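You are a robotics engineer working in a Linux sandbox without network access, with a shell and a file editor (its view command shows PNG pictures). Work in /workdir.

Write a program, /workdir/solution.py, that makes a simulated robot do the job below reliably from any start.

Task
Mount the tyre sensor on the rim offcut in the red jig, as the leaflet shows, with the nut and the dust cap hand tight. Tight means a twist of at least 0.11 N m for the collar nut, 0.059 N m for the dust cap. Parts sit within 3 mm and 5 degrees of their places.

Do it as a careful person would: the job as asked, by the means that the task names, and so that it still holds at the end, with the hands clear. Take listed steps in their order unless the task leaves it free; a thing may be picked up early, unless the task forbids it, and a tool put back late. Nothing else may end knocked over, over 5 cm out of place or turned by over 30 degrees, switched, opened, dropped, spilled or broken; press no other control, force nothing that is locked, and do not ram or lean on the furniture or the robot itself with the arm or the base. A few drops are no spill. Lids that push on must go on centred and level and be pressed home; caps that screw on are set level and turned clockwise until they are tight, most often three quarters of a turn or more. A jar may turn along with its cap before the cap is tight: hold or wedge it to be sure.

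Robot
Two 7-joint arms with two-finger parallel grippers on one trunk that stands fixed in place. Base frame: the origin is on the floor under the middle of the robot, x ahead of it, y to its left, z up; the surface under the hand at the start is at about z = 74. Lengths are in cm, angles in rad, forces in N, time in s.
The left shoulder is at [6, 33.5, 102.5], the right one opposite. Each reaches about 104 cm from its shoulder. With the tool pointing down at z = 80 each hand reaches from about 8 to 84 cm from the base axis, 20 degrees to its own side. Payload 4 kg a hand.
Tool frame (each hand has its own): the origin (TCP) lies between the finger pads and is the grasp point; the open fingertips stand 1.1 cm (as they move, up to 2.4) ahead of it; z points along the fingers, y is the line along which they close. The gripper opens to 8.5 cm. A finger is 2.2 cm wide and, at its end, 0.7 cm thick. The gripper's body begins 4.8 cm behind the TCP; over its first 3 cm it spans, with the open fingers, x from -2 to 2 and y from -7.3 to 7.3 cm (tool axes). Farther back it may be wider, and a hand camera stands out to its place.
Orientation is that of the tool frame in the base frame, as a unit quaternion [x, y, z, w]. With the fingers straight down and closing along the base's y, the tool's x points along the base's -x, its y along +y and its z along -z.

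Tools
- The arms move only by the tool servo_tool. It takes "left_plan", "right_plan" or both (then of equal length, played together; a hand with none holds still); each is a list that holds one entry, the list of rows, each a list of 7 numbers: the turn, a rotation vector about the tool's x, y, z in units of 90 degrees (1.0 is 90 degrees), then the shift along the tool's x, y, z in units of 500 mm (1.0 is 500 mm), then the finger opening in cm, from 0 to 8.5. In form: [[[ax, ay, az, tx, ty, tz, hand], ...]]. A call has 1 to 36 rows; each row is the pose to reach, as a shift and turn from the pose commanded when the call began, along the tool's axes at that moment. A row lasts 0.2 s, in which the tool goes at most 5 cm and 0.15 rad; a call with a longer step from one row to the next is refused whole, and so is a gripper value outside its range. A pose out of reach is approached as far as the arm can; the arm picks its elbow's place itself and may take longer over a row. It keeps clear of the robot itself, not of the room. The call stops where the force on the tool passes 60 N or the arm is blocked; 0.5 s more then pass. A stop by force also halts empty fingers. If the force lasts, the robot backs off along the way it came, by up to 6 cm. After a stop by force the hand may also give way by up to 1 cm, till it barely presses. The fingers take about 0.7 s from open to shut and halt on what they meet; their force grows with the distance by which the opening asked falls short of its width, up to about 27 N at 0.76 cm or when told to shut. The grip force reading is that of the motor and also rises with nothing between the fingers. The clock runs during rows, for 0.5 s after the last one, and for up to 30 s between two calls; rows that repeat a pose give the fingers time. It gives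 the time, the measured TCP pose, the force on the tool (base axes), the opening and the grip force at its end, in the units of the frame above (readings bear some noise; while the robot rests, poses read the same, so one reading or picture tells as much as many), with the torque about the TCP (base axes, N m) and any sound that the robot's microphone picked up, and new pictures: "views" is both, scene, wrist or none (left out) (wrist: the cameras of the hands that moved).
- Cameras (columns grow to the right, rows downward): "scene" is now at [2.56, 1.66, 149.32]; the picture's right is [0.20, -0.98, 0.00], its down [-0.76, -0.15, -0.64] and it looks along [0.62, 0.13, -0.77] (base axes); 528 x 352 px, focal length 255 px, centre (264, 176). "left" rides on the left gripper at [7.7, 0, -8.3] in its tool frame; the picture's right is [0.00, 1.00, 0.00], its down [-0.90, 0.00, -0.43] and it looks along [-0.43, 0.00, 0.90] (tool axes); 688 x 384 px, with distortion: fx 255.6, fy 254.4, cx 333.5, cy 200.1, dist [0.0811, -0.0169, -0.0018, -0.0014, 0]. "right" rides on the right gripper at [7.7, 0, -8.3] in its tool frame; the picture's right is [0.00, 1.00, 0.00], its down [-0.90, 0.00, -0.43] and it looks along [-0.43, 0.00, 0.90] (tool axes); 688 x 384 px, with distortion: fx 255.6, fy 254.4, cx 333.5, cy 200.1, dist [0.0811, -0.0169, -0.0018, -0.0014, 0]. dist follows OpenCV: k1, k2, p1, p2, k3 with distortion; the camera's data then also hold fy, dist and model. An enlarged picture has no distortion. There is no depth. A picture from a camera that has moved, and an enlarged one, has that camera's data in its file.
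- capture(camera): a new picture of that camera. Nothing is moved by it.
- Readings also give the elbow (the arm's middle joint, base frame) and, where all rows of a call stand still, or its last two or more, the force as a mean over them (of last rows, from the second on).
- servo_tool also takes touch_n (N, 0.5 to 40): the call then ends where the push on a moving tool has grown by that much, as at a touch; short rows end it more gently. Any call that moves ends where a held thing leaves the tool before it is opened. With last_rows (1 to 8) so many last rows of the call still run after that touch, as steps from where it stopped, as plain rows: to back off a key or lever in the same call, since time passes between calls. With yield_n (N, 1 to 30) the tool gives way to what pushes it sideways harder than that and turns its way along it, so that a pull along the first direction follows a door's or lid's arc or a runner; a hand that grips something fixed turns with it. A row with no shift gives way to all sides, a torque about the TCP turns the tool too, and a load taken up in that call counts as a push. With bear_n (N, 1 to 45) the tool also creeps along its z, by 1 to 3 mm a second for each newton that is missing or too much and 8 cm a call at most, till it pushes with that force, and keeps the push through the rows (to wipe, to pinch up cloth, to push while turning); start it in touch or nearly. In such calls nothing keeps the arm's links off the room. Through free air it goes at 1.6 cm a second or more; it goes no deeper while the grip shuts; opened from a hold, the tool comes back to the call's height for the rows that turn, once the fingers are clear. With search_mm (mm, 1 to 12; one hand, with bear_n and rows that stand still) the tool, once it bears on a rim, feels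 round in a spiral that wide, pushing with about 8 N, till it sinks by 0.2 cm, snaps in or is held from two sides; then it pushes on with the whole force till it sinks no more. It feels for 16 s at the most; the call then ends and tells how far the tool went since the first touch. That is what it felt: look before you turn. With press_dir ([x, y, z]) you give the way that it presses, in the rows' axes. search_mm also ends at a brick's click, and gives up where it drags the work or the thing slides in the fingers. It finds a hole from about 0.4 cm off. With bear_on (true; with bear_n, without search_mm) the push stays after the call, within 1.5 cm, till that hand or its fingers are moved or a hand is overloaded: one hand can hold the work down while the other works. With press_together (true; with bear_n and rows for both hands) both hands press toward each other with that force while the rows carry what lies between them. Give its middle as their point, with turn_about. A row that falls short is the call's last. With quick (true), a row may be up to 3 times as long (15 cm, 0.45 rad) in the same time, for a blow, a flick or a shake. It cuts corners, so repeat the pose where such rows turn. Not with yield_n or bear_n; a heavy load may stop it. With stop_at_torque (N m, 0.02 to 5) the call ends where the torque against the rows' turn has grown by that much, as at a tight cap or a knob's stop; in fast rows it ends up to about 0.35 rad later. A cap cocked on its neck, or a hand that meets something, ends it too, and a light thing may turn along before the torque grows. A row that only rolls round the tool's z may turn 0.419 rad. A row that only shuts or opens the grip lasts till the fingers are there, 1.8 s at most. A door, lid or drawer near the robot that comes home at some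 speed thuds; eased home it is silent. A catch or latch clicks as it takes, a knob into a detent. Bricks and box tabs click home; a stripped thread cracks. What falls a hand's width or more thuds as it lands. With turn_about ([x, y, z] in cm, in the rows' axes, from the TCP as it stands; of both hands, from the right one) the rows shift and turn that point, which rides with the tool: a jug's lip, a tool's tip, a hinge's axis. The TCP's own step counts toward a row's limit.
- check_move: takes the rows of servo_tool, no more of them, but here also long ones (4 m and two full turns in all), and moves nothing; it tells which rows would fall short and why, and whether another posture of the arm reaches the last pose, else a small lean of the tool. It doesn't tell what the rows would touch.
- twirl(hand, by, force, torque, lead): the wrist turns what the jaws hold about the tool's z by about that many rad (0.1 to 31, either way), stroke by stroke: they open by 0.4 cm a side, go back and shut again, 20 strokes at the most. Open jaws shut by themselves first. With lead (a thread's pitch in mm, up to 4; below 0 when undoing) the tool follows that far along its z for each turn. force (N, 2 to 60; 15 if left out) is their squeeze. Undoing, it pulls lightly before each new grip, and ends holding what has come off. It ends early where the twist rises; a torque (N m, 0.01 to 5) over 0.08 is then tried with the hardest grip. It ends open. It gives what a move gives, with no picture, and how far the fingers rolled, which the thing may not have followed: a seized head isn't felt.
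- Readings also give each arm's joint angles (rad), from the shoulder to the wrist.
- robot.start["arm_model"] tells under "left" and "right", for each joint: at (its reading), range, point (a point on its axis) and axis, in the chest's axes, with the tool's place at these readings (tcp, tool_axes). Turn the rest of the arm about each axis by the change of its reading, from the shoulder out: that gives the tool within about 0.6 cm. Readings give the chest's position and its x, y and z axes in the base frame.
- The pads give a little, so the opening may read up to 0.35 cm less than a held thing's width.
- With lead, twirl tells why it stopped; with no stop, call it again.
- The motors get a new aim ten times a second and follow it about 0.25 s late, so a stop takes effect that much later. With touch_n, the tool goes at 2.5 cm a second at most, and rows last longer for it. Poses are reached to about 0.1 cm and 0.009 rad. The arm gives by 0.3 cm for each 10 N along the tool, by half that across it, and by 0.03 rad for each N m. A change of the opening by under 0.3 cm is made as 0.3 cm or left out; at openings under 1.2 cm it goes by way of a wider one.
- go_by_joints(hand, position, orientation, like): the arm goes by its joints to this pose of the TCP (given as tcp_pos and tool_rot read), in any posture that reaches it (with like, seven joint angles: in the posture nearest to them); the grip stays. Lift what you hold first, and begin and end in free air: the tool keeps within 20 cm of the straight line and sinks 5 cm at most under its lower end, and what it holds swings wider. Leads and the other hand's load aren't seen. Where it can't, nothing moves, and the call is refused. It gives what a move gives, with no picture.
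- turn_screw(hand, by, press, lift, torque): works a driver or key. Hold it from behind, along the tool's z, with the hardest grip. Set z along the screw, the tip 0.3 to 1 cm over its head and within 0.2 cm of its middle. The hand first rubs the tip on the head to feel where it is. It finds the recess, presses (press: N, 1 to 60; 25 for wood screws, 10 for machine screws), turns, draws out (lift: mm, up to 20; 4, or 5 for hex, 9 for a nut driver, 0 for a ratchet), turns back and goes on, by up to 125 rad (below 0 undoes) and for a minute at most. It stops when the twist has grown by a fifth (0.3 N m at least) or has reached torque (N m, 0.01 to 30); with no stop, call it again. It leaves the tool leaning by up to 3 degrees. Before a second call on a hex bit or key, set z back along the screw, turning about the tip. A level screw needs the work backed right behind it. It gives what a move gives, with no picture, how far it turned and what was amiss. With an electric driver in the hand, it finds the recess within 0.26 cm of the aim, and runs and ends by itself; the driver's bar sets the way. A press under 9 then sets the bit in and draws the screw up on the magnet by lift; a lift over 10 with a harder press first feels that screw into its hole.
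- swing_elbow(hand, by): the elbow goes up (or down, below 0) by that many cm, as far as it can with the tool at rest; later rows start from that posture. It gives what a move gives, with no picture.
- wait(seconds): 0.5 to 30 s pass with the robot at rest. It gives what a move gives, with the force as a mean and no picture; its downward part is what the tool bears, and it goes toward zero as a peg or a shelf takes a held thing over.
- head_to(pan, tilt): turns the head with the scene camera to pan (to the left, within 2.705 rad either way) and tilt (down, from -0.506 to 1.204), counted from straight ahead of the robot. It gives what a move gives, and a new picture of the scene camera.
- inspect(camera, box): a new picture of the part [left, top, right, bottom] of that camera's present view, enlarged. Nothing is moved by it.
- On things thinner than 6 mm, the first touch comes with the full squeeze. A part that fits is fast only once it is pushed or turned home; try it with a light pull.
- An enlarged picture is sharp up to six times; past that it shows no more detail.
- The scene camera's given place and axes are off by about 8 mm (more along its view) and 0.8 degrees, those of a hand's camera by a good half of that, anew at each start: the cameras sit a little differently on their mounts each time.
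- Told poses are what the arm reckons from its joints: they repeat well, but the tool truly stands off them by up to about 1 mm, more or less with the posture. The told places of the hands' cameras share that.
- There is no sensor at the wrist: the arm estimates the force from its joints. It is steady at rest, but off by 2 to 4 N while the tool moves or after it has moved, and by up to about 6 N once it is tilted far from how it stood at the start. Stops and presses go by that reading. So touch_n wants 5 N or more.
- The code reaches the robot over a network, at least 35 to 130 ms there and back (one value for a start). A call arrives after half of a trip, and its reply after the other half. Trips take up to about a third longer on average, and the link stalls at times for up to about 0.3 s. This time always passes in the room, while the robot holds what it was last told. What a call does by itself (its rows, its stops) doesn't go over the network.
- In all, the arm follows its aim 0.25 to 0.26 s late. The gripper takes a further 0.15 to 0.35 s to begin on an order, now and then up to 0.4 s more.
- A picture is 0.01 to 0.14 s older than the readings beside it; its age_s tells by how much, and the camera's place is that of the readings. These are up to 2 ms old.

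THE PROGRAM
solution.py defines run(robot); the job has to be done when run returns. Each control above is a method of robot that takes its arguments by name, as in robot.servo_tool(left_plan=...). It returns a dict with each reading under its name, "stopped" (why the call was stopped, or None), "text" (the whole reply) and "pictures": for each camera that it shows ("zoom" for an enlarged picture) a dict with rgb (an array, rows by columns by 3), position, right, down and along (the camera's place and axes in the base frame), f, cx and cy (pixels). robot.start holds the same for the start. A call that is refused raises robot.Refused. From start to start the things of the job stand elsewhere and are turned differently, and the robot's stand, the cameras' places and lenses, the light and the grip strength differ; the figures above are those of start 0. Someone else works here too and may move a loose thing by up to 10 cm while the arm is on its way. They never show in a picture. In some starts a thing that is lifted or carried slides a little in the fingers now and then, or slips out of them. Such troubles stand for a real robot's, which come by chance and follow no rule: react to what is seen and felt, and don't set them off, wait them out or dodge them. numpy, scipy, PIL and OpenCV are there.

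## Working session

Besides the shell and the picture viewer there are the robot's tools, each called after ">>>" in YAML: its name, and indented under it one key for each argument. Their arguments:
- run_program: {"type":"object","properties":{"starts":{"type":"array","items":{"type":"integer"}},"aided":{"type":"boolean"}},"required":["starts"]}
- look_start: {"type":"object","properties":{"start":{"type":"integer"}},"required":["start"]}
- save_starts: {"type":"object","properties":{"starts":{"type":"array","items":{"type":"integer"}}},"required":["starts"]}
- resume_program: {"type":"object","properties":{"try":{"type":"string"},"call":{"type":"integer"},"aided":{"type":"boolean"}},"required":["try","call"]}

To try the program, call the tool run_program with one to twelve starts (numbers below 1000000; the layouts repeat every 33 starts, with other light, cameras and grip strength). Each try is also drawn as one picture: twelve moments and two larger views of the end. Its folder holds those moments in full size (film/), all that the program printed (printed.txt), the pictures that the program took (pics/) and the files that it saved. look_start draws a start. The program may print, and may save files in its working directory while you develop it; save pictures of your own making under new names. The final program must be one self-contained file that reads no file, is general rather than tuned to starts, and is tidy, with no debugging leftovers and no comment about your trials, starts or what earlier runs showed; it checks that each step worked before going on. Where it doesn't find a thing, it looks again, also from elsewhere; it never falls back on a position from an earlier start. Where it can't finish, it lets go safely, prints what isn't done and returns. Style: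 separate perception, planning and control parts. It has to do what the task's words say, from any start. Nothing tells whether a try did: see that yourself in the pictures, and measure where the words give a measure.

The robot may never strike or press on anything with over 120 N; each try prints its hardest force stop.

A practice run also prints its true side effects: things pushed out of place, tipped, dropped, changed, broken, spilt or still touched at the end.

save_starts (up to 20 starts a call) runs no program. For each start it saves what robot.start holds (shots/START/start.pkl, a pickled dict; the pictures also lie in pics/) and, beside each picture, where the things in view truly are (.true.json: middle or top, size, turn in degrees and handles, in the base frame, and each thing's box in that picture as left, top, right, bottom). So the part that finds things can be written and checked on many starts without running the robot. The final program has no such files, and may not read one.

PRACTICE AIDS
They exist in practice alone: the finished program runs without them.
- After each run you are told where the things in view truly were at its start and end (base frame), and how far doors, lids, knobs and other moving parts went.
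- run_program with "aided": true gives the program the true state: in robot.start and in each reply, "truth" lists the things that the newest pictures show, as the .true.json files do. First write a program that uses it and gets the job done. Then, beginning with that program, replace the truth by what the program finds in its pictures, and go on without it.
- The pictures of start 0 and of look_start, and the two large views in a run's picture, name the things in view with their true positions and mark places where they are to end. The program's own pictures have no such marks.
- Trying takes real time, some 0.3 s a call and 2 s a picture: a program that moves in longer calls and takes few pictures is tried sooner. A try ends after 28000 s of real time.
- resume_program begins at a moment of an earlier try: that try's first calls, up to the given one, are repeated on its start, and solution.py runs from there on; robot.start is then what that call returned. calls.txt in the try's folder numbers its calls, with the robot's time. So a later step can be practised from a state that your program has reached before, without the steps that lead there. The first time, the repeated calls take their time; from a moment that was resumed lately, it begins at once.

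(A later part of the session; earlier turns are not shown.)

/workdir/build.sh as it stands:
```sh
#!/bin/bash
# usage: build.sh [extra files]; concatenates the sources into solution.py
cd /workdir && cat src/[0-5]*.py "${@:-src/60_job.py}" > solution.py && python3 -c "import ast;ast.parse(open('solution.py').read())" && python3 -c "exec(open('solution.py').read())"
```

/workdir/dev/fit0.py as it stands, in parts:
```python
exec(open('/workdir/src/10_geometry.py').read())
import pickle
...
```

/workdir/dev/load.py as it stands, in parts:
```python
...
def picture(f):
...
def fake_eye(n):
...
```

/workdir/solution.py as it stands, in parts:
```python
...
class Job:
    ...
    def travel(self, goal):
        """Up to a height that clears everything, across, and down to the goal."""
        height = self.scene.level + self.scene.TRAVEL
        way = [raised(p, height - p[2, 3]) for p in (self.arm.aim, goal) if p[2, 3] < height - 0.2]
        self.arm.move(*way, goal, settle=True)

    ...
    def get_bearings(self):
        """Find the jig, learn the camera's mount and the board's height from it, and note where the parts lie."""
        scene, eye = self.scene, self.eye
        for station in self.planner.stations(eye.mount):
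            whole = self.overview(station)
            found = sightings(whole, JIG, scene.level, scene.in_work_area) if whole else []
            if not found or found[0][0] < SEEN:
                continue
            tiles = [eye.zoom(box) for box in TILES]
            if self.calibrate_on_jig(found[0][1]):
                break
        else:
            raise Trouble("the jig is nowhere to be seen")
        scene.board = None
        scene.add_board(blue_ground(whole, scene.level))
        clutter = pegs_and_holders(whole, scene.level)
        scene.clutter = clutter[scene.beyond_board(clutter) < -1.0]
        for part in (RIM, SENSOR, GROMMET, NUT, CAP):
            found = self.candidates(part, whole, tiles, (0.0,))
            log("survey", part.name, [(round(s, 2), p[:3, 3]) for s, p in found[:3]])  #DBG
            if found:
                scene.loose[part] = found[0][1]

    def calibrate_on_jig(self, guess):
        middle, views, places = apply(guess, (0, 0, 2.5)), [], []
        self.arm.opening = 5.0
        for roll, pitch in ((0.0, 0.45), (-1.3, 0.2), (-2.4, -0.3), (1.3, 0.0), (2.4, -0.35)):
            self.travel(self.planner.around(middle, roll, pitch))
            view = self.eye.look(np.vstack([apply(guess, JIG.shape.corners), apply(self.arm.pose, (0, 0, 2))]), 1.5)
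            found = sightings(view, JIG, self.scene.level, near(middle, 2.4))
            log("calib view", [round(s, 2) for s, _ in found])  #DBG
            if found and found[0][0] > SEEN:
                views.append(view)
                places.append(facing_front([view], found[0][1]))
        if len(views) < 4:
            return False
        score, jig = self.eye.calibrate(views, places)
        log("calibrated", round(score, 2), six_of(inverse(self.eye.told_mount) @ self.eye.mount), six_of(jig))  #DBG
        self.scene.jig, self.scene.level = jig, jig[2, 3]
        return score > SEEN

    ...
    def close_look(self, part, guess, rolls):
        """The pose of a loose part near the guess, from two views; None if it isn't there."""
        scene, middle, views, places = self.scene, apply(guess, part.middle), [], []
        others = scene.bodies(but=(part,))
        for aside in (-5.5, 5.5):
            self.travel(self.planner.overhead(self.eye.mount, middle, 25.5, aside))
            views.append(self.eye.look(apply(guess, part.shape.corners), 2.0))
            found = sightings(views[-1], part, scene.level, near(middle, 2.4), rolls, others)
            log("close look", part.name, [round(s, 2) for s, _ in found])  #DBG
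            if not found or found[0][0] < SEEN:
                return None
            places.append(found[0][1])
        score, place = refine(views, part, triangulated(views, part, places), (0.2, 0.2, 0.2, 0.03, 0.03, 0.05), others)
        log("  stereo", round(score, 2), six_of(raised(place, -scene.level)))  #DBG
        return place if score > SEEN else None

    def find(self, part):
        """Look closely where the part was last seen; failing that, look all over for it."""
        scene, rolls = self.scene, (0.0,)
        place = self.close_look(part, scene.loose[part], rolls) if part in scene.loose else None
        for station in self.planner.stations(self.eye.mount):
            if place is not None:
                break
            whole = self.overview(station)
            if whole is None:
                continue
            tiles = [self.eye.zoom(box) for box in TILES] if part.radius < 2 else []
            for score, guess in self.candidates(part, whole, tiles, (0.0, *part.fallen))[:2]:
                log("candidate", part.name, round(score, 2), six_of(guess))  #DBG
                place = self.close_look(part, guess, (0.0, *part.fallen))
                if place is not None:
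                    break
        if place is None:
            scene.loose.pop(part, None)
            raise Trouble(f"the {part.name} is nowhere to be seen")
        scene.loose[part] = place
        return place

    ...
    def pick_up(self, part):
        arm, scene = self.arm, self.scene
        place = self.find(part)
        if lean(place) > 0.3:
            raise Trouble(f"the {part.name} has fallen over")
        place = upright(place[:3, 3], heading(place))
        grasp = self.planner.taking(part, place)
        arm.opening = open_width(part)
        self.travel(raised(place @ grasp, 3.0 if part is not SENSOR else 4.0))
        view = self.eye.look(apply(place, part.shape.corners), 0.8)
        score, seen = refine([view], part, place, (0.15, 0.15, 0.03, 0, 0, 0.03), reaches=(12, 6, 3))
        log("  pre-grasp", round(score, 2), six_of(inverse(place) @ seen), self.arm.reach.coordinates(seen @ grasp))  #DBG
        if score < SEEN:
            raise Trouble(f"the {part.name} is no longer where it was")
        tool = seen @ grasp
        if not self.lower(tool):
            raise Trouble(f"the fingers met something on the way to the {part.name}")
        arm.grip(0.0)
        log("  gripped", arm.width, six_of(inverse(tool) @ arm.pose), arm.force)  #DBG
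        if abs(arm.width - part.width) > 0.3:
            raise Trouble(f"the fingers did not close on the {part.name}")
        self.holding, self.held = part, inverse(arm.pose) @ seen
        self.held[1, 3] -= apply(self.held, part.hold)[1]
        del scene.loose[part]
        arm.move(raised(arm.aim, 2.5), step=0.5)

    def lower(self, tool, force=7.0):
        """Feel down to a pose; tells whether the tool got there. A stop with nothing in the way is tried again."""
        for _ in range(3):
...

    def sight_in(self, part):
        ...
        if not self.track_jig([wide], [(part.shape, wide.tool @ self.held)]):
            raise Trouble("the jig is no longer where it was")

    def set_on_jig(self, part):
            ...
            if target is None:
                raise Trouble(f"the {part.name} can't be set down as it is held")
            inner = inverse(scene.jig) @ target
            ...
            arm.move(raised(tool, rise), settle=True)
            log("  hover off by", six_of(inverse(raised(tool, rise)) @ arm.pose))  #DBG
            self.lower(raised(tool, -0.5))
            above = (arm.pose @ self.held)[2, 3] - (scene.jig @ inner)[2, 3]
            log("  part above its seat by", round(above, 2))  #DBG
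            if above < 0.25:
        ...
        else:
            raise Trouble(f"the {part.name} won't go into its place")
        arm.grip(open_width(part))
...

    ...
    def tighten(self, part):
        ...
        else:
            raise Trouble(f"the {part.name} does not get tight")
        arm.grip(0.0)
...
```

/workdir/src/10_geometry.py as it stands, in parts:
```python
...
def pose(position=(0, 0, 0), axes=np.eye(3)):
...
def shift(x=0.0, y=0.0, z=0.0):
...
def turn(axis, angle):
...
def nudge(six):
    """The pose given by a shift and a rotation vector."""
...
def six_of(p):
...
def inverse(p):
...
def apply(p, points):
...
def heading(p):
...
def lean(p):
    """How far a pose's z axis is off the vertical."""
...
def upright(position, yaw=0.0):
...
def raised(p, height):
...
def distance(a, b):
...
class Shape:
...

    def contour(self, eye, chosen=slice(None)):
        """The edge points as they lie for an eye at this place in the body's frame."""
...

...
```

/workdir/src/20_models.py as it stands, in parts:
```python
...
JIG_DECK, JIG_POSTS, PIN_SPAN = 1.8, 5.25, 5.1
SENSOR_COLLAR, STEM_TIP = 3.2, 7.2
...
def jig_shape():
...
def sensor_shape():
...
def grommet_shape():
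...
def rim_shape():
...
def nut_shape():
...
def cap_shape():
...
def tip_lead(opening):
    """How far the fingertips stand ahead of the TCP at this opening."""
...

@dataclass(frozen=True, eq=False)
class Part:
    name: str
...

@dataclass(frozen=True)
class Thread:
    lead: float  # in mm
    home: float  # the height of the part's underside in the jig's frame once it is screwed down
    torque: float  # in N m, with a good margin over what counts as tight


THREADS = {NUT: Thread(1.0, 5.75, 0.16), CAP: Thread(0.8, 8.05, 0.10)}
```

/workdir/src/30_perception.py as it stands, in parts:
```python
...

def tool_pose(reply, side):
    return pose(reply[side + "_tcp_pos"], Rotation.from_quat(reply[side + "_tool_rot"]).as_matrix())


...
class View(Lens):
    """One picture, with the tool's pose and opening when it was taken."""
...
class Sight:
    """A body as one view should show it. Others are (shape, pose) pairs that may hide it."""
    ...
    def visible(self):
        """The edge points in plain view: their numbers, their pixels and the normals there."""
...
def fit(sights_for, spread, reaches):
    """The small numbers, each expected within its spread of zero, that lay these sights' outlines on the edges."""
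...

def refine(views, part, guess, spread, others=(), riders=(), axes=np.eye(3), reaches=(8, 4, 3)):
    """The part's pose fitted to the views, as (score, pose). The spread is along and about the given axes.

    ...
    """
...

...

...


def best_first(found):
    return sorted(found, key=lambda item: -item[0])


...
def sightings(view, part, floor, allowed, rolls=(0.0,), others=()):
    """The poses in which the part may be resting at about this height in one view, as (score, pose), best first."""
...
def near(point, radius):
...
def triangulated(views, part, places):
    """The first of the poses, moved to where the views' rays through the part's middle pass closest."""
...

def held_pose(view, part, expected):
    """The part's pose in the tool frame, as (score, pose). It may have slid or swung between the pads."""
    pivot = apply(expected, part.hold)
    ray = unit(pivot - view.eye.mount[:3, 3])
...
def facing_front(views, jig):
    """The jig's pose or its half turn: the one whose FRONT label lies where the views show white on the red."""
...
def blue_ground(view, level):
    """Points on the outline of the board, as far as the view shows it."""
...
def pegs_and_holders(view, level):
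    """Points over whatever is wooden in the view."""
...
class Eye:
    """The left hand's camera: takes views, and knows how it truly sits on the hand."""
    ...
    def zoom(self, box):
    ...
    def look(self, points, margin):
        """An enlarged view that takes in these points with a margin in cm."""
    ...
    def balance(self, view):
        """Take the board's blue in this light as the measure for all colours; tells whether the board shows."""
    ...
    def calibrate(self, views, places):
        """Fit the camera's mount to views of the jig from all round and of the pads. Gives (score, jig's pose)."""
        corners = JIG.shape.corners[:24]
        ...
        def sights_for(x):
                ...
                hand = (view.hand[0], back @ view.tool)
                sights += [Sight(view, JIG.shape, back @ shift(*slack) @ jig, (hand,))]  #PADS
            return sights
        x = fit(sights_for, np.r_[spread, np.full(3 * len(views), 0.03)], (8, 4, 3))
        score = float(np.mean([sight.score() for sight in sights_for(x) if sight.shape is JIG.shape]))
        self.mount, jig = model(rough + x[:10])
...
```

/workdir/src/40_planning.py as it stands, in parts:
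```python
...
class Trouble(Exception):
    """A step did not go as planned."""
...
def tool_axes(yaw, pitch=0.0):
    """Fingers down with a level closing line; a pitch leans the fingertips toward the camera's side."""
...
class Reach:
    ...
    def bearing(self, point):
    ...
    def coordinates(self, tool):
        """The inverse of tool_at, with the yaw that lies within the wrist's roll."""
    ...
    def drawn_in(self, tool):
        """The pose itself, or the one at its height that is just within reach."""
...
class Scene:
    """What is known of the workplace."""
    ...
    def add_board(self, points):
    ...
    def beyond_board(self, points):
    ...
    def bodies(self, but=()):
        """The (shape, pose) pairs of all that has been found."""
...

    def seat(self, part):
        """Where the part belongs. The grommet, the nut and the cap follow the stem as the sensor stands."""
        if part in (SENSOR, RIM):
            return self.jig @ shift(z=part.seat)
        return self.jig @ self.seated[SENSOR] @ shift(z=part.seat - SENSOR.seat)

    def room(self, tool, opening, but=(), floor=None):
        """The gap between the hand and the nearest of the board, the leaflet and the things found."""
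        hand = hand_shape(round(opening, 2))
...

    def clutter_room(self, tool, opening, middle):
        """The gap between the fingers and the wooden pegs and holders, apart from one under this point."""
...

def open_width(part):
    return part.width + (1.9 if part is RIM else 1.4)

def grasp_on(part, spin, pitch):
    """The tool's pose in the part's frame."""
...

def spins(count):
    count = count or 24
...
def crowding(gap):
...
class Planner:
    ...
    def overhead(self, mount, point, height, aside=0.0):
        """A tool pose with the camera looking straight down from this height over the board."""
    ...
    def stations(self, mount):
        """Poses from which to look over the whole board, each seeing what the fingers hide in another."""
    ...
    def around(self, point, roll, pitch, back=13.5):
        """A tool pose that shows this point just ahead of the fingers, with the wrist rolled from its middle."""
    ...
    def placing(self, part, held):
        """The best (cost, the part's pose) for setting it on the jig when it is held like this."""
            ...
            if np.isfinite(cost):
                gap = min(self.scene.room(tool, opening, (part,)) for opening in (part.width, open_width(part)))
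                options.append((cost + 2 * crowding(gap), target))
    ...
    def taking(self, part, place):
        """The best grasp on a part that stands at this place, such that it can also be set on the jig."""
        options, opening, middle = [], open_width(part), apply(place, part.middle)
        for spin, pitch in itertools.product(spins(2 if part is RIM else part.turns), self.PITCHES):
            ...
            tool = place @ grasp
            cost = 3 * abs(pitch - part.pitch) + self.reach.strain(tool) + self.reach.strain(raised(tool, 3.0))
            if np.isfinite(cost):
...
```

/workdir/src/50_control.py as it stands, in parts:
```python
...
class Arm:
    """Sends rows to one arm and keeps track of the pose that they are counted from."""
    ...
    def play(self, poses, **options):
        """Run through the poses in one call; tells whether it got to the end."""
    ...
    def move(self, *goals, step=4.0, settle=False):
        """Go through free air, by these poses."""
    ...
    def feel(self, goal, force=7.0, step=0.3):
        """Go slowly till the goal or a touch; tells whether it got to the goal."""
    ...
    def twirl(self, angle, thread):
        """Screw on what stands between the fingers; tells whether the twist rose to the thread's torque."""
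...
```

View /workdir/pics/m.png

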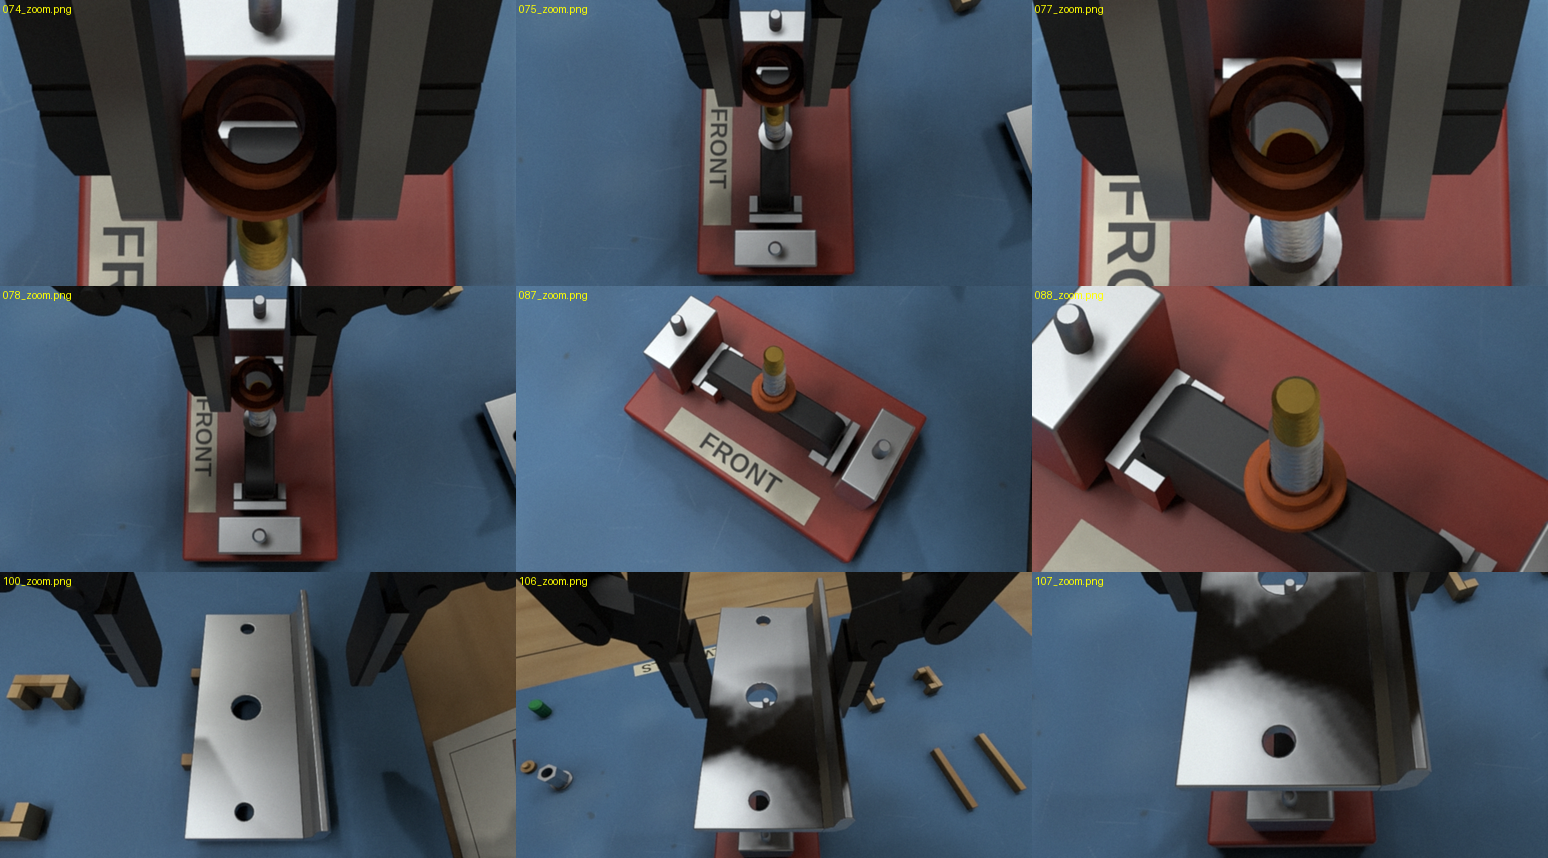

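```bash
cd /workdir && python3 - <<'EOF'
def sub(f,a,b):
    s=open(f).read(); assert s.count(a)==1,(f,a,s.count(a)); open(f,'w').write(s.replace(a,b))
g='src/10_geometry.py'
sub(g,'''    def contour(self, eye, chosen=slice(None)):''','''    def join(self, other, place):
        """Take in another body that stands at this pose in this one's frame."""
        axes = place[:3, :3].T
        self.points = np.vstack([self.points, apply(place, other.points)])
        self.tangents = np.vstack([self.tangents, other.tangents @ axes])
        self.radii = np.r_[self.radii, other.radii]
        self.faces = np.vstack([self.faces, other.faces @ axes])
        self.solids += [planes @ inverse(place) for planes in other.solids]
        self.corners = np.vstack([self.corners, apply(place, other.corners)])

    def contour(self, eye, chosen=slice(None)):''')
m='src/20_models.py'
s=open(m).read()
s=s[:s.index('@dataclass(frozen=True, eq=False)\nclass Part')]+'''@dataclass(frozen=True)
class Grip:
    """A way to hold a thing, in its own frame."""

    point: tuple  # what goes between the pads
    width: float
    depth: float  # how far the fingertips reach past that point
    spin: float = 0.0  # the pads close along y, turned by this about z
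    pitch: float = 0.0  # the lean of the fingers that suits best
    play: float = 1.4  # how much wider the fingers are opened to get round it

    @property
    def opening(self):
        return self.width + self.play


@dataclass(frozen=True, eq=False)
class Part:
    name: str
    shape: Shape
    colour: str
    cover: float  # the least share of that colour around its middle
    turns: int  # how often it looks the same in a full turn about its z; 0 if it is round
    grip: Grip = None
    seat: float = 0.0  # the height of its underside in the jig's frame once it is set in place
    entry: float = JIG_DECK + STEM_TIP  # that height where it first meets what is there
    fallen: tuple = ()  # the angles about its x at which it can lie after a fall

    @functools.cached_property
    def middle(self):
        return (self.shape.corners.min(axis=0) + self.shape.corners.max(axis=0)) / 2

    @functools.cached_property
    def radius(self):
        return float(np.linalg.norm(self.shape.corners - self.middle, axis=1).max())

    def resting(self, roll):
        """Its pose when rolled by this angle, on the plane z = 0 with its middle over the origin."""
        rolled = turn(X, roll)
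        x, y, _ = apply(rolled, self.middle)
        return shift(-x, -y, -apply(rolled, self.shape.corners)[:, 2].min()) @ rolled

    def yaws(self, roll):
        """The headings to try when looking for it."""
        turns = self.turns if abs(np.sin(roll)) < 0.1 else 1
        step = min(0.26, 2 * self.shape.spacing / self.radius)
        return np.arange(0, 2 * np.pi / turns, step) if turns else [0.0]


JIG = Part("jig", jig_shape(), "red", 0.35, 1)
SENSOR = Part("sensor", sensor_shape(), "black", 0.22, 2, Grip((0, 0, 2.0), 1.38, 0.7),
              seat=JIG_DECK, entry=3.19, fallen=(np.pi / 2,))
GROMMET = Part("grommet", grommet_shape(), "orange", 0.25, 0, Grip((0, 0, 0.12), 1.9, 0.35, pitch=0.3),
               seat=JIG_DECK + SENSOR_COLLAR, fallen=(np.pi,))
RIM = Part("rim", rim_shape(), "grey", 0.6, 1, Grip((0, 0.41, 0.3), 5.57, 0.55, play=1.9),
           seat=JIG_POSTS, fallen=(-1.57, -2.82))
NUT = Part("collar nut", nut_shape(), "grey", 0.25, 6, Grip((0, 0, 1.25), 1.41, 0.5, pitch=0.2),
           seat=6.38, fallen=(1.71, np.pi))
CAP = Part("dust cap", cap_shape(), "green", 0.35, 0, Grip((0, 0, 0.9), 1.29, 0.45, pitch=0.1),
           seat=8.23, fallen=(np.pi / 2, np.pi))
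ORDER = (SENSOR, GROMMET, RIM, NUT, CAP)

POST_GRIPS = [Grip((end * PIN_SPAN, 0, 4.5), width, 0.6, spin)
              for end in (-1, 1) for width, spin in ((3.58, 0.0), (1.6, np.pi / 2))]
RIM_GRIPS = [Grip((x, 0.41, JIG_POSTS + 0.3), 5.57, 0.55) for x in (-2.5, 0.0, 2.5)]


def assembly(seated):
    """The jig and the parts that sit on it, given with their poses in its frame, as one thing."""
    shape = jig_shape()
    for part, inner in seated.items():
        shape.join(part.shape, inner)
    return Part(JIG.name, shape, RIM.colour if RIM in seated else JIG.colour, 0.2, 1)


@dataclass(frozen=True)
class Thread:
    lead: float  # in mm
    home: float  # the height of the part's underside in the jig's frame once it is screwed down
    torque: float  # in N m, with a good margin over what counts as tight
    snug: float  # how much further the shut fingers may roll after that


THREADS = {NUT: Thread(1.0, 5.75, 0.16, 1.2), CAP: Thread(0.8, 8.05, 0.10, 0.6)}
'''
open(m,'w').write(s)

p='src/30_perception.py'
s=open(p).read()
a=s.index('def refine('); b=s.index('def best_first')
s=s[:a]+'''def refine(views, part, guess, spread, others=(), axes=np.eye(3), reaches=(8, 4, 3)):
    """The part's pose fitted to the views, as (score, pose). The spread is along and about the given axes."""
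    middle = pose(apply(guess, part.middle), axes)

    def sights_for(x):
        place = middle @ nudge(x) @ inverse(middle) @ guess
        return [Sight(view, part.shape, place, (view.hand, *others)) for view in views]

    sights = sights_for(fit(sights_for, spread, reaches))
    return float(np.mean([sight.score() for sight in sights])), sights[0].place


'''+s[b:]
s=s.replace('part.hold','part.grip.point').replace("(hand,))]  #PADS","(hand,))]").replace("sights += [Sight(view, JIG.shape, back @ shift(*slack) @ jig, (hand,))]","sights.append(Sight(view, JIG.shape, back @ shift(*slack) @ jig, (hand,)))").replace(" if sight.shape is JIG.shape]","]").replace(" from all round and of the pads."," from all round.")
open(p,'w').write(s)

q='src/40_planning.py'
s=open(q).read()
a=s.index('    def seat(self, part):'); b=s.index('    def room(')
s=s[:a]+'''    def seat(self, part):
        """Where the part belongs. The grommet, the nut and the cap follow the stem as the sensor stands."""
        if part in (SENSOR, RIM):
            return self.jig @ shift(z=part.seat)
        x, y, _ = apply(self.seated[SENSOR], (0, 0, STEM_TIP))
        return self.jig @ shift(x, y, part.seat)

'''+s[b:]
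a=s.index('def open_width'); b=s.index('def spins')
s=s[:a]+'''def grasp_on(grip, spin, pitch):
    """The tool's pose in the frame of the thing that it holds."""
    return shift(*grip.point) @ tool_axes(grip.spin + spin, pitch) @ shift(z=grip.depth - tip_lead(grip.width))


'''+s[b:]
s=s.replace("(part.width, open_width(part))","(part.grip.width, part.grip.opening)").replace("[], open_width(part),","[], part.grip.opening,").replace("grasp_on(part, spin, pitch)","grasp_on(part.grip, spin, pitch)").replace("part.pitch","part.grip.pitch")
s+='''
    def within_reach(self):
        """The nearest pose of the jig at which the hand can stand upright over the cap; None if it is there."""
        scene = self.scene
        tool = scene.jig @ shift(z=CAP.seat + 2.0) @ grasp_on(CAP.grip, 0.0, 0.0)
        needed = distance(tool, self.reach.drawn_in(tool))
        if needed < 0.1:
            return None
        options = []
        for aside in np.linspace(-0.9, 0.9, 7):
            way = -(needed + 0.5) / np.cos(aside) * turn(Z, self.reach.bearing(tool[:3, 3]) + aside)[:3, 0]
            options.append((np.linalg.norm(way) + 3 * crowding(scene.way_clear(way)), shift(*way) @ scene.jig))
        return min(options, key=lambda option: option[0])[1]

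    def sliding(self, goal):
        """The best (grip, grasp) by which to slide the jig to this pose."""
        scene, options = self.scene, []
        grips = RIM_GRIPS if RIM in scene.seated else POST_GRIPS
        for grip, spin, pitch in itertools.product(grips, spins(2), self.PITCHES):
            grasp = grasp_on(grip, spin, pitch)
            tool = scene.jig @ grasp
            cost = abs(pitch) + grip.spin + sum(map(self.reach.strain, (raised(tool, 2.5), tool, goal @ grasp)))
            if np.isfinite(cost):
                gap = scene.room(tool, grip.opening)
                options.append((cost + crowding(gap) if gap > 0.05 else np.inf, grip, grasp))
        cost, grip, grasp = min(options, key=lambda option: option[0], default=(np.inf, None, None))
        if not np.isfinite(cost):
            raise Trouble("the jig is out of reach")
        return grip, grasp
'''
s=s.replace('''    def clutter_room(''','''    def way_clear(self, way):
        """The gap between the jig and the other things on the board while it is slid by this much."""
        points = np.vstack([self.clutter] + [apply(place, part.shape.points) for part, place in self.loose.items()])
        points = apply(inverse(self.jig), np.c_[points[:, :2], np.full(len(points), self.level + 1.0)])
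        points = points[(np.abs(points[:, :2]) > JIG.shape.corners.max(axis=0)[:2] + 0.4).any(axis=1)]
        return min(JIG.shape.gap(points - share * way @ self.jig[:3, :3]) for share in np.linspace(0.2, 1.0, 5))

    def clutter_room(''')
open(q,'w').write(s)
EOF
cat > src/60_job.py <<'EOF'

# ======================================================================================
# Looking: moves the hand's camera about and keeps the scene up to date.
# ======================================================================================

TABLE, BOARD_THICKNESS = 74.0, 1.07
SEEN = 0.42  # the least score that counts as seeing a part
TILES = [(u, v, u + 268, v + 150) for v in (0, 126) for u in (0, 210, 420)]


class Scout:
    def __init__(self, arm, eye, planner):
        self.arm, self.eye, self.planner, self.scene = arm, eye, planner, planner.scene

    def travel(self, goal):
        """Up to a height that clears everything, across, and down to the goal."""
        height = self.scene.level + self.scene.TRAVEL
        way = [raised(p, height - p[2, 3]) for p in (self.arm.aim, goal) if p[2, 3] < height - 0.2]
        self.arm.move(*way, goal, settle=True)

    def overviews(self):
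        """Views of the whole board, from one station after another."""
        for station in self.planner.stations(self.eye.mount):
            self.travel(station)
            view = self.eye.whole()
            if self.eye.balance(view):
                self.scene.add_board(blue_ground(view, self.scene.level))
                yield view

    def get_bearings(self):
        """Find the jig, learn the camera's mount and the board's height from it, and note where the parts lie."""
        scene = self.scene
        for whole in self.overviews():
            found = sightings(whole, JIG, scene.level, scene.in_work_area)
            if found and found[0][0] > SEEN:
                tiles = [self.eye.zoom(box) for box in TILES]
                if self.calibrate(found[0][1]):
                    break
        else:
            raise Trouble("the jig is nowhere to be seen")
        scene.board = None
        scene.add_board(blue_ground(whole, scene.level))
        clutter = pegs_and_holders(whole, scene.level)
        scene.clutter = clutter[scene.beyond_board(clutter) < -1.0]
        for part in (RIM, SENSOR, GROMMET, NUT, CAP):
            found = self.candidates(part, whole, tiles, (0.0,))
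            log("survey", part.name, [(round(s, 2), p[:3, 3]) for s, p in found[:3]])  #DBG
            if found:
                scene.loose[part] = found[0][1]

    def calibrate(self, guess):
        """View the jig from all round to fit the camera's mount; tells whether that worked."""
        middle, views, places = apply(guess, (0, 0, 2.5)), [], []
        self.arm.opening = 5.0
        for roll, pitch in ((0.0, 0.45), (-1.3, 0.2), (-2.4, -0.3), (1.3, 0.0), (2.4, -0.35)):
            self.travel(self.planner.around(middle, roll, pitch))
            view = self.eye.look(np.vstack([apply(guess, JIG.shape.corners), apply(self.arm.pose, (0, 0, 2))]), 1.5)
            found = sightings(view, JIG, self.scene.level, near(middle, 2.4))
            log("calib view", [round(s, 2) for s, _ in found])  #DBG
            if found and found[0][0] > SEEN:
                views.append(view)
                places.append(facing_front([view], found[0][1]))
        if len(views) < 4:
            return False
        score, jig = self.eye.calibrate(views, places)
        log("calibrated", round(score, 2), six_of(inverse(self.eye.told_mount) @ self.eye.mount), six_of(jig))  #DBG
        self.scene.jig, self.scene.level = jig, jig[2, 3]
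        return score > SEEN

    # ---- Loose parts ----

    def candidates(self, part, whole, tiles, rolls):
        scene = self.scene
        others = scene.bodies(but=(part,))
        found = [item for view in ([whole] if part.radius > 2 else tiles)
                 for item in sightings(view, part, scene.level, scene.in_work_area, rolls, others)]
        return [item for item in best_first(found) if item[0] > SEEN]

    def close_look(self, part, guess, rolls):
        """The pose of a loose part near the guess, from two views; None if it isn't there."""
        scene, middle, views, places = self.scene, apply(guess, part.middle), [], []
        others = scene.bodies(but=(part,))
        for aside in (-5.5, 5.5):
            self.travel(self.planner.overhead(self.eye.mount, middle, 25.5, aside))
            views.append(self.eye.look(apply(guess, part.shape.corners), 2.0))
            found = sightings(views[-1], part, scene.level, near(middle, 2.4), rolls, others)
            log("close look", part.name, [round(s, 2) for s, _ in found])  #DBG
            if not found or found[0][0] < SEEN:
                return None
            places.append(found[0][1])
        score, place = refine(views, part, triangulated(views, part, places), (0.2, 0.2, 0.2, 0.03, 0.03, 0.05), others)
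        log("  stereo", round(score, 2), six_of(raised(place, -scene.level)))  #DBG
        return place if score > SEEN else None

    def guesses(self, part):
        """Where the part was last seen, then wherever a search of the whole board shows its like."""
        if part in self.scene.loose:
            yield self.scene.loose.pop(part)
        for whole in self.overviews():
            tiles = [self.eye.zoom(box) for box in TILES] if part.radius < 2 else []
            for score, guess in self.candidates(part, whole, tiles, (0.0, *part.fallen))[:2]:
                log("candidate", part.name, round(score, 2), six_of(guess))  #DBG
                yield guess

    def find(self, part):
        for guess in self.guesses(part):
            place = self.close_look(part, guess, (0.0, *part.fallen))
            if place is not None:
                self.scene.loose[part] = place
                return place
        raise Trouble(f"the {part.name} is nowhere to be seen")

    # ---- The jig ----

    def track_jig(self, others=()):
        """Fit the jig, with all that sits on it, to a view from here; tells whether it is still about there."""
        scene, thing = self.scene, assembly(self.scene.seated)
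        view = self.eye.look(apply(scene.jig, thing.shape.corners), 0.5)
        score, jig = refine([view], thing, scene.jig, (0.2, 0.2, 0.01, 0, 0, 0.02), others, reaches=(12, 6, 3))
        log("  jig", round(score, 2), six_of(inverse(scene.jig) @ jig))  #DBG
        if score > SEEN + 0.1:
            scene.jig = raised(jig, scene.level - jig[2, 3])
        return score > SEEN + 0.1

    def find_jig(self):
        """Look for the jig where it was, and failing that all over the board."""
        scene, thing = self.scene, assembly(self.scene.seated)
        for whole in self.overviews():
            found = sightings(whole, thing, scene.level, scene.in_work_area)
            log("find jig", [(round(s, 2), six_of(p)) for s, p in found[:1]])  #DBG
            if found and found[0][0] > SEEN - 0.1:
                place = found[0][1] if RIM in scene.seated else facing_front([whole], found[0][1])
                scene.jig = upright((*place[:2, 3], scene.level), heading(place))
                self.travel(self.planner.around(apply(scene.jig, (0, 0, 3.0)), 0.0, 0.3))
                if self.track_jig():
                    return
        raise Trouble("the jig is nowhere to be seen")

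    def inspect_jig(self, part):
        """Measure from two sides how the sensor and this part sit on the jig; tells whether the part shows there."""
        scene, views = self.scene, []
        for roll in (-0.9, 0.9):
            self.travel(self.planner.around(apply(scene.jig, (0, 0, 5.0)), roll, 0.0, 11.5))
            views.append(self.eye.look(apply(scene.jig, JIG.shape.corners), 0.3))
            views.append(self.eye.look(apply(scene.jig, [(0, 0, 4.5), (0, 0, 9.7)]), 1.2))
        score, jig = refine(views[::2], JIG, scene.jig, (0.2, 0.2, 0.01, 0, 0, 0.02), scene.bodies(but=(JIG,)))
        log("  inspect jig", round(score, 2), six_of(inverse(scene.jig) @ jig))  #DBG
        if score < SEEN:
            raise Trouble("the jig is no longer where it was")
        scene.jig = raised(jig, scene.level - jig[2, 3])
        for member in dict.fromkeys((SENSOR, part)):
            spread = (0.1, 0.1, 0.15 if member is part else 0.01, 0.02, 0.02, 0.5 if member is NUT else 0.01)
            score, place = refine(views if member.radius > 2 else views[1::2], member, scene.jig @ scene.seated[member],
                                  spread, scene.bodies(but=(member,)))
            scene.seated[member] = inverse(scene.jig) @ place
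            log("  check", member.name, round(score, 2), six_of(scene.seated[member]))  #DBG
        return score > SEEN


# ======================================================================================
# The job.
# ======================================================================================


class Job:
    def __init__(self, robot):
        self.robot = robot
        self.arm = Arm(robot, "left")
        self.eye = Eye(robot, self.arm)
        self.scene = Scene(TABLE + BOARD_THICKNESS)
        self.planner = Planner(self.arm.reach, self.scene)
        self.scout = Scout(self.arm, self.eye, self.planner)
        self.held = None  # the pose, in the tool frame, of the part that the fingers hold

    def park_right_arm(self):
        right = Arm(self.robot, "right")
        start = right.aim
        right.play([shift(-1.6 * k, -3.4 * k, 0.4 * k) @ start @ turn(Z, 0.1 * k) for k in range(1, 6)])

    def lower(self, tool, force=7.0):
        """Feel down to a pose; tells whether the tool got there. A stop with nothing in the way is tried again."""
        for _ in range(3):
            before = self.arm.pose[2, 3]
            if self.arm.feel(tool, force) or before - self.arm.pose[2, 3] < 0.1 or self.arm.force[2] > force:
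                break
        log("  lowered", round(self.arm.pose[2, 3] - tool[2, 3], 2), self.arm.force)  #DBG
        return self.arm.pose[2, 3] - tool[2, 3] < 0.2

    def take_hold(self, tool, grip, name):
        """From just above, bring the open fingers down round a thing and shut them on it."""
        if not self.lower(tool):
            raise Trouble(f"the fingers met something on the way to the {name}")
        self.arm.grip(0.0)
        log("  gripped", self.arm.width, six_of(inverse(tool) @ self.arm.pose), self.arm.force)  #DBG
        if abs(self.arm.width - grip.width) > 0.3:
            raise Trouble(f"the fingers did not close on the {name}")

    def let_go(self, opening):
        self.held = None
        self.arm.grip(opening)
        self.arm.move(raised(self.arm.aim, 3.0), step=1.0)

    def slide_jig(self, goal):
        arm, scene = self.arm, self.scene
        grip, grasp = self.planner.sliding(goal)
        log("slide jig", six_of(inverse(scene.jig) @ goal), grip, arm.reach.coordinates(scene.jig @ grasp))  #DBG
        arm.opening = grip.opening
        self.scout.travel(raised(scene.jig @ grasp, 3.0))
        if not self.scout.track_jig():
            raise Trouble("the jig is no longer where it was")
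        self.take_hold(scene.jig @ grasp, grip, JIG.name)
        arm.feel(goal @ grasp, 25.0, step=0.25)
        scene.jig = upright((*(arm.pose @ inverse(grasp))[:2, 3], scene.level), heading(goal))
        self.let_go(grip.opening)
        if not self.scout.track_jig():
            self.scout.find_jig()

    def pick_up(self, part):
        arm, scene = self.arm, self.scene
        place = self.scout.find(part)
        if lean(place) > 0.3:
            raise Trouble(f"the {part.name} has fallen over")
        place = upright(place[:3, 3], heading(place))
        grasp = self.planner.taking(part, place)
        arm.opening = part.grip.opening
        self.scout.travel(raised(place @ grasp, 3.0 if part is not SENSOR else 4.0))
        view = self.eye.look(apply(place, part.shape.corners), 0.8)
        score, seen = refine([view], part, place, (0.15, 0.15, 0.01, 0, 0, 0.03), reaches=(12, 6, 3))
        log("  pre-grasp", round(score, 2), six_of(inverse(place) @ seen), self.arm.reach.coordinates(seen @ grasp))  #DBG
        if score < SEEN:
            raise Trouble(f"the {part.name} is no longer where it was")
        self.take_hold(seen @ grasp, part.grip, part.name)
        self.held = inverse(arm.pose) @ seen
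        self.held[1, 3] -= apply(self.held, part.grip.point)[1]
        del scene.loose[part]
        arm.move(raised(arm.aim, 2.5), step=0.5)

    def sight_held(self, part):
        """Measure anew how the part lies in the fingers."""
        view = self.eye.look(apply(self.arm.pose @ self.held, part.shape.corners), 0.7)
        score, held = held_pose(view, part, self.held)
        if score > SEEN:
            self.held = held

    def sight_jig(self, part):
        if not self.scout.track_jig([(part.shape, self.arm.pose @ self.held)]):
            raise Trouble("the jig is no longer where it was")

    def set_on_jig(self, part):
        arm, scene = self.arm, self.scene
        rise = part.entry + 0.5 - part.seat
        cost, target = self.planner.placing(part, self.held)
        if target is None:
            raise Trouble(f"the {part.name} can't be set down as it is held")
        inner = inverse(scene.jig) @ target

        def tool():
            return scene.jig @ inner @ inverse(self.held)

        log("placing", part.name, round(cost, 2), arm.reach.coordinates(tool()))  #DBG
        lookout = raised(tool(), max(scene.level + scene.TRAVEL - tool()[2, 3], rise + 1.5))
        if part is RIM:
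            lookout = lookout @ shift(y=11.0 * np.sign((arm.reach.shoulder - target[:3, 3]) @ lookout[:3, 1]))
        self.scout.travel(lookout)
        self.sight_held(part)
        self.sight_jig(part)
        self.scout.travel(raised(tool(), lookout[2, 3] - tool()[2, 3]))
        for offset in (0.0, 0.0, 0.18, -0.18, 0.36, -0.36):
            for _ in range(3):
                before = tool()
                arm.move(raised(before, rise + 1.0), raised(before, rise), step=1.5, settle=True)
                self.sight_held(part)
                if part is not RIM:
                    self.sight_jig(part)
                if distance(before, tool()) < 0.1:
                    break
            goal = shift(*offset * np.cross(Z, tool()[:3, 1])) @ tool()
            arm.move(raised(goal, rise), settle=True)
            log("  hover off by", six_of(inverse(raised(goal, rise)) @ arm.pose))  #DBG
            self.lower(raised(goal, -0.5))
            above = arm.pose[2, 3] - goal[2, 3]
            log("  part above its seat by", round(above, 2))  #DBG
            if above < 0.25:
                break
            arm.move(raised(goal, rise), step=1.0)
        else:
            raise Trouble(f"the {part.name} won't go into its place")
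        scene.seated[part] = inner
        self.let_go(part.grip.opening)

    def check(self, part):
        """Whether the part sits in its place."""
        seen, inner = self.scout.inspect_jig(part), self.scene.seated[part]
        height = THREADS[part].home if part in THREADS else part.seat
        return seen and np.linalg.norm(inner[:3, 3] - (0, 0, height)) < 0.28 and lean(inner) < 0.07

    def tighten(self, part):
        arm, thread = self.arm, THREADS[part]
        axis = self.scene.seat(part)[:3, 3]
        yaw = arm.reach.bearing(axis) + np.pi

        def grasp_at(drop, roll=0.0):
            return shift(*axis) @ shift(z=-drop) @ grasp_on(part.grip, yaw + roll, 0.0)

        arm.opening = part.grip.opening
        self.scout.travel(raised(grasp_at(0.0), 2.0))
        if not self.lower(grasp_at(0.0)):
            raise Trouble(f"the fingers met something on the way to the {part.name}")
        travel = part.seat - thread.home
        for turns in range(2, 14, 2):
            tight = arm.twirl(4 * np.pi, thread)
            log("  twirl", arm.stopped, six_of(inverse(grasp_at(0.0)) @ arm.pose)[:3])  #DBG
            arm.move(grasp_at(min(travel, turns * thread.lead / 10)), settle=True)
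            if tight:
                break
        else:
            raise Trouble(f"the {part.name} does not get tight")
        arm.grip(0.0)
        widths = [arm.width]
        for roll in np.arange(0.2, thread.snug + 0.1, 0.2):
            arm.move(grasp_at(travel, -roll))
            widths.append(arm.width)
            if arm.width > min(widths) + 0.1:
                break
        log("  snug", widths)  #DBG
        self.scene.seated[part] = raised(self.scene.seated[part], -travel)
        self.let_go(part.grip.opening)

    def do(self):
        self.park_right_arm()
        self.scout.get_bearings()
        goal = self.planner.within_reach()
        if goal is not None:
            self.slide_jig(goal)
        for part in ORDER:
            for attempt in range(3):
                try:
                    self.pick_up(part)
                    self.set_on_jig(part)
                    break
                except Trouble as trouble:
                    log("TROUBLE", trouble, self.arm.width, self.arm.pose[:3, 3])  #DBG
                    if self.held is not None:
                        self.robot.wait(seconds=2)  #DBG
                        self.eye.whole()  #DBG
                        return
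                    self.let_go(part.grip.opening)
            else:
                return
            if part in THREADS:
                self.tighten(part)
            log("CHECK", part.name, self.check(part))  #DBG
        self.scout.travel(raised(self.arm.aim, 8.0))


def log(*items):  #DBG
    np.set_printoptions(precision=3, suppress=True, linewidth=200)  #DBG
    with open("log.txt", "a") as out:  #DBG
        print(*items, file=out)  #DBG


def run(robot):
    Job(robot).do()
EOF
./build.sh
```

```text
(no output)
```

>>> run_program:
  starts: [1,12]

```text
start 1: the program ran to its end; ended at 109 s after 68 calls; force stops 0; side effects: none; picture: runs/027_start1/film.png
truly, at the start (base frame, cm): valve jig middle [66.2, 7.3, 78.3], turned -18.0 degrees; upright tyre sensor middle [60.0, 24.0, 78.7], turned -90.0 degrees; sealing grommet middle [68.0, -12.0, 76.3], turned -90.0 degrees; wheel rim offcut middle [70.9, 26.0, 76.9], turned -90.0 degrees; collar nut middle [59.3, -10.2, 76.0], turned 140.0 degrees; dust cap middle [50.8, -11.8, 75.9], turned -101.0 degrees; blue parts board middle [63.0, 4.0, 75.1], turned -90.0 degrees
truly, at the end (base frame, cm): valve jig middle [66.2, 7.3, 78.3], turned -18.0 degrees; upright tyre sensor middle [66.1, 7.3, 80.5], turned -18.0 degrees; sealing grommet middle [68.0, -12.0, 76.3], turned -90.0 degrees; wheel rim offcut middle [70.9, 26.0, 76.9], turned -90.0 degrees; collar nut middle [59.3, -10.2, 76.0], turned 140.0 degrees; dust cap middle [50.8, -11.8, 75.9], turned -101.0 degrees; blue parts board middle [63.0, 4.0, 75.1], turned -90.0 degrees; valve mount leaflet middle [89.8, 4.0, 87.3], turned -90.0 degrees

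start 12: the program ran to its end; ended at 120 s after 75 calls; force stops 0; side effects: none; picture: runs/027_start12/film.png
truly, at the start (base frame, cm): valve jig middle [70.3, -0.7, 78.3], turned -113.0 degrees; upright tyre sensor middle [65.0, 19.0, 78.7], turned -90.0 degrees; sealing grommet middle [73.0, -17.0, 76.3], turned -90.0 degrees; wheel rim offcut middle [75.9, 21.0, 76.9], turned -90.0 degrees; collar nut middle [66.0, -23.1, 76.0], turned 83.0 degrees; dust cap middle [62.7, 9.1, 75.9], turned -77.0 degrees; blue parts board middle [68.0, -1.0, 75.1], turned -90.0 degrees
truly, at the end (base frame, cm): valve jig middle [68.7, 0.1, 78.3], turned -112.0 degrees; upright tyre sensor middle [68.7, 0.2, 80.5], turned -111.0 degrees; sealing grommet middle [73.0, -17.0, 76.3], turned -90.0 degrees; wheel rim offcut middle [75.9, 21.0, 76.9], turned -90.0 degrees; collar nut middle [66.0, -23.1, 76.0], turned 83.0 degrees; dust cap middle [62.7, 9.1, 75.9], turned -77.0 degrees; blue parts board middle [68.0, -1.0, 75.1], turned -90.0 degrees; valve mount leaflet middle [94.8, -1.0, 87.3], turned -90.0 degrees
```

```bash
cd /workdir && tail -n 16 runs/027_start1/log.txt | cut -c1-200; echo; grep -A8 "slide jig" runs/027_start12/log.txt | cut -c1-200;  tail -n 12 runs/027_start12/log.txt | cut -c1-200
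```

```text
  part above its seat by 0.07
  inspect jig 0.79 [ 0.028 -0.014  0.014  0.     0.    -0.002]
  check sensor 0.75 [-0.063 -0.025  1.814 -0.001  0.001 -3.132]
CHECK sensor True
close look grommet [0.9, 0.87]
close look grommet [0.88, 0.86]
  stereo 0.88 [ 67.952 -12.018   1.085   3.119  -0.     -0.029]
TROUBLE the grommet has fallen over 2.83 [ 61.71 -14.77  89.09]
close look grommet [0.91, 0.86]
close look grommet [0.88, 0.86]
  stereo 0.89 [ 67.93  -12.018   1.073   3.125   0.     -0.012]
TROUBLE the grommet has fallen over 3.32 [ 61.65 -14.43  89.1 ]
close look grommet [0.9, 0.88]
close look grommet [0.86, 0.86]
  stereo 0.88 [ 67.934 -12.015   1.065   3.129   0.     -0.01 ]
TROUBLE the grommet has fallen over 3.32 [ 61.54 -14.41  89.1 ]

slide jig [-0.199 -2.251  0.     0.     0.     0.   ] Grip(point=(-5.1, 0, 4.5), width=1.6, depth=0.6, spin=1.5707963267948966, pitch=0.0, play=1.4) [72.072  4.068 81.48  -0.039 -0.092  2.739]
  jig 0.75 [ 0.016 -0.028  0.019  0.     0.     0.001]
  lowered -0.07 [0.7 0.6 0.8]
  gripped 1.6 [-0.027 -0.038  0.047  0.     0.    -0.004] [-0.1  3.   1.9]
      slack 10 [ 0.295  0.06   0.06   0.     0.008 -0.017] [ 6.7 -4.1 -0.4] 
      slack 1 [ 0.306  0.065  0.081 -0.002  0.005 -0.019] [-1.6  0.9  0.5] 
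  jig 0.79 [ 0.011 -0.003  0.021  0.     0.     0.023]
close look sensor [0.84, 0.34, 0.28, 0.27]
close look sensor [0.81, 0.43, 0.26, 0.25]
close look grommet [0.92, 0.89]
close look grommet [0.89, 0.87]
  stereo 0.91 [ 72.948 -16.961   1.103   3.125   0.     -0.001]
TROUBLE the grommet has fallen over 2.85 [ 67.18 -19.75  89.58]
close look grommet [0.89, 0.89]
close look grommet [0.89, 0.87]
  stereo 0.89 [ 72.936 -16.983   1.079  -3.105  -0.     -0.035]
TROUBLE the grommet has fallen over 3.33 [ 66.91 -19.26  89.56]
close look grommet [0.9, 0.88]
close look grommet [0.88, 0.87]
  stereo 0.88 [ 72.946 -16.962   1.074   3.138  -0.     -0.017]
TROUBLE the grommet has fallen over 3.33 [ 66.9  -19.31  89.62]
```

```bash
cd /workdir && python3 - <<'EOF'
def sub(f,a,b):
    s=open(f).read(); assert s.count(a)==1,(f,a,s.count(a)); open(f,'w').write(s.replace(a,b))
p='src/30_perception.py'
sub(p,'''def held_pose(''','''def resting_pose(views, part, floor, allowed, others):
    """The part's pose in two views from different sides, or None. It is taken to lie the way that explains most."""
    found = []
    for roll in (0.0, *part.fallen):
        firsts = [sightings(view, part, floor, allowed, (roll,), others)[:1] for view in views]
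        if all(firsts):
            guess = triangulated(views, part, [first[0][1] for first in firsts])
            score, place = refine(views, part, guess, (0.2, 0.2, 0.2, 0.03, 0.03, 0.05), others)
            edges = sum(len(Sight(view, part.shape, place, (view.hand, *others)).visible()[0]) for view in views)
            log("  stereo", part.name, round(roll, 2), round(score, 2), edges, round((score - SEEN) * edges), six_of(raised(place, -floor)))  #DBG
            if score > SEEN:
                found.append(((score - SEEN) * edges, place))
    return best_first(found)[0][1] if found else None


def held_pose(''')
sub(p,'''

def tool_pose(''','''
SEEN = 0.42  # the least score that counts as seeing a thing


def tool_pose(''')
j='src/60_job.py'
sub(j,'SEEN = 0.42  # the least score that counts as seeing a part\n','')
s=open(j).read()
a=s.index('    def close_look('); b=s.index('    def guesses(')
s=s[:a]+'''    def close_look(self, part, guess):
        """The pose of a loose part near the guess, from two views; None if it isn't there."""
        scene, middle, views = self.scene, apply(guess, part.middle), []
        for aside in (-6.0, 6.0):
            self.travel(self.planner.overhead(self.eye.mount, middle, 25.5, aside))
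            views.append(self.eye.look(apply(guess, part.shape.corners), 2.0))
        return resting_pose(views, part, scene.level, near(middle, 2.4), scene.bodies(but=(part,)))

'''+s[b:]
s=s.replace("self.close_look(part, guess, (0.0, *part.fallen))","self.close_look(part, guess)")
open(j,'w').write(s)
EOF
cat > dev/t6.py <<'EOF'
exec(open('/workdir/dev/load.py').read())
import re
def setup(run):
    n=int(run.split('start')[1]); eye=fake_eye(n)
    l=[l for l in open(f'runs/{run}/log.txt') if l.startswith('calibrated')][-1]
    a,b=[np.array(x.split(),float) for x in re.findall(r'\[(.*?)\]',l)]
    eye.mount=eye.told_mount@nudge(a)
    d=f'runs/{run}/pics/'
    eye.balance(View(picture(sorted(glob.glob(d+'*_left.png'))[1]),eye,5.0))
    return eye,nudge(b),d
if __name__=='__main__':
  for run,part,ns,c in (('026_start1',GROMMET,(63,65),(68,-12)),('026_start1',RIM,(94,96),(70.9,26)),('026_start1',SENSOR,(30,32),(60,24))):
    eye,jig,d=setup(run); t=time.time()
    vs=[View(picture(d+'%03d_zoom.png'%n),eye,3.0) for n in ns]
    resting_pose(vs,part,jig[2,3],near(np.r_[c,76],2.4),()); print(time.time()-t)
EOF
ls runs/026_start1/pics | grep png | sed -n 16,18p; python3 dev/t6.py; ./build.sh
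```

```text
030_zoom.png
032_zoom.png
036_zoom.png
  stereo grommet 0.0 0.86 423 187 [ 67.939 -12.03    0.872  -0.01   -0.01    0.001]
  stereo grommet 3.14 0.89 267 124 [ 67.943 -12.025   1.094   3.128  -0.     -0.029]
0.17062807083129883
  stereo rim 0.0 0.95 696 371 [70.443 25.964  0.888  0.007 -0.003 -1.573]
  stereo rim -1.57 0.54 637 79 [73.555 25.952  4.067 -1.215 -1.213  1.203]
  stereo rim -2.82 0.52 513 53 [70.516 25.574  1.731 -2.124 -2.114  0.114]
2.3069069385528564
  stereo sensor 0.0 0.82 633 255 [59.934 23.999  0.055 -0.001 -0.007  1.569]
  stereo sensor 1.57 0.43 497 6 [58.455 24.666 -0.383  1.193  1.205  1.199]
2.520388126373291
```

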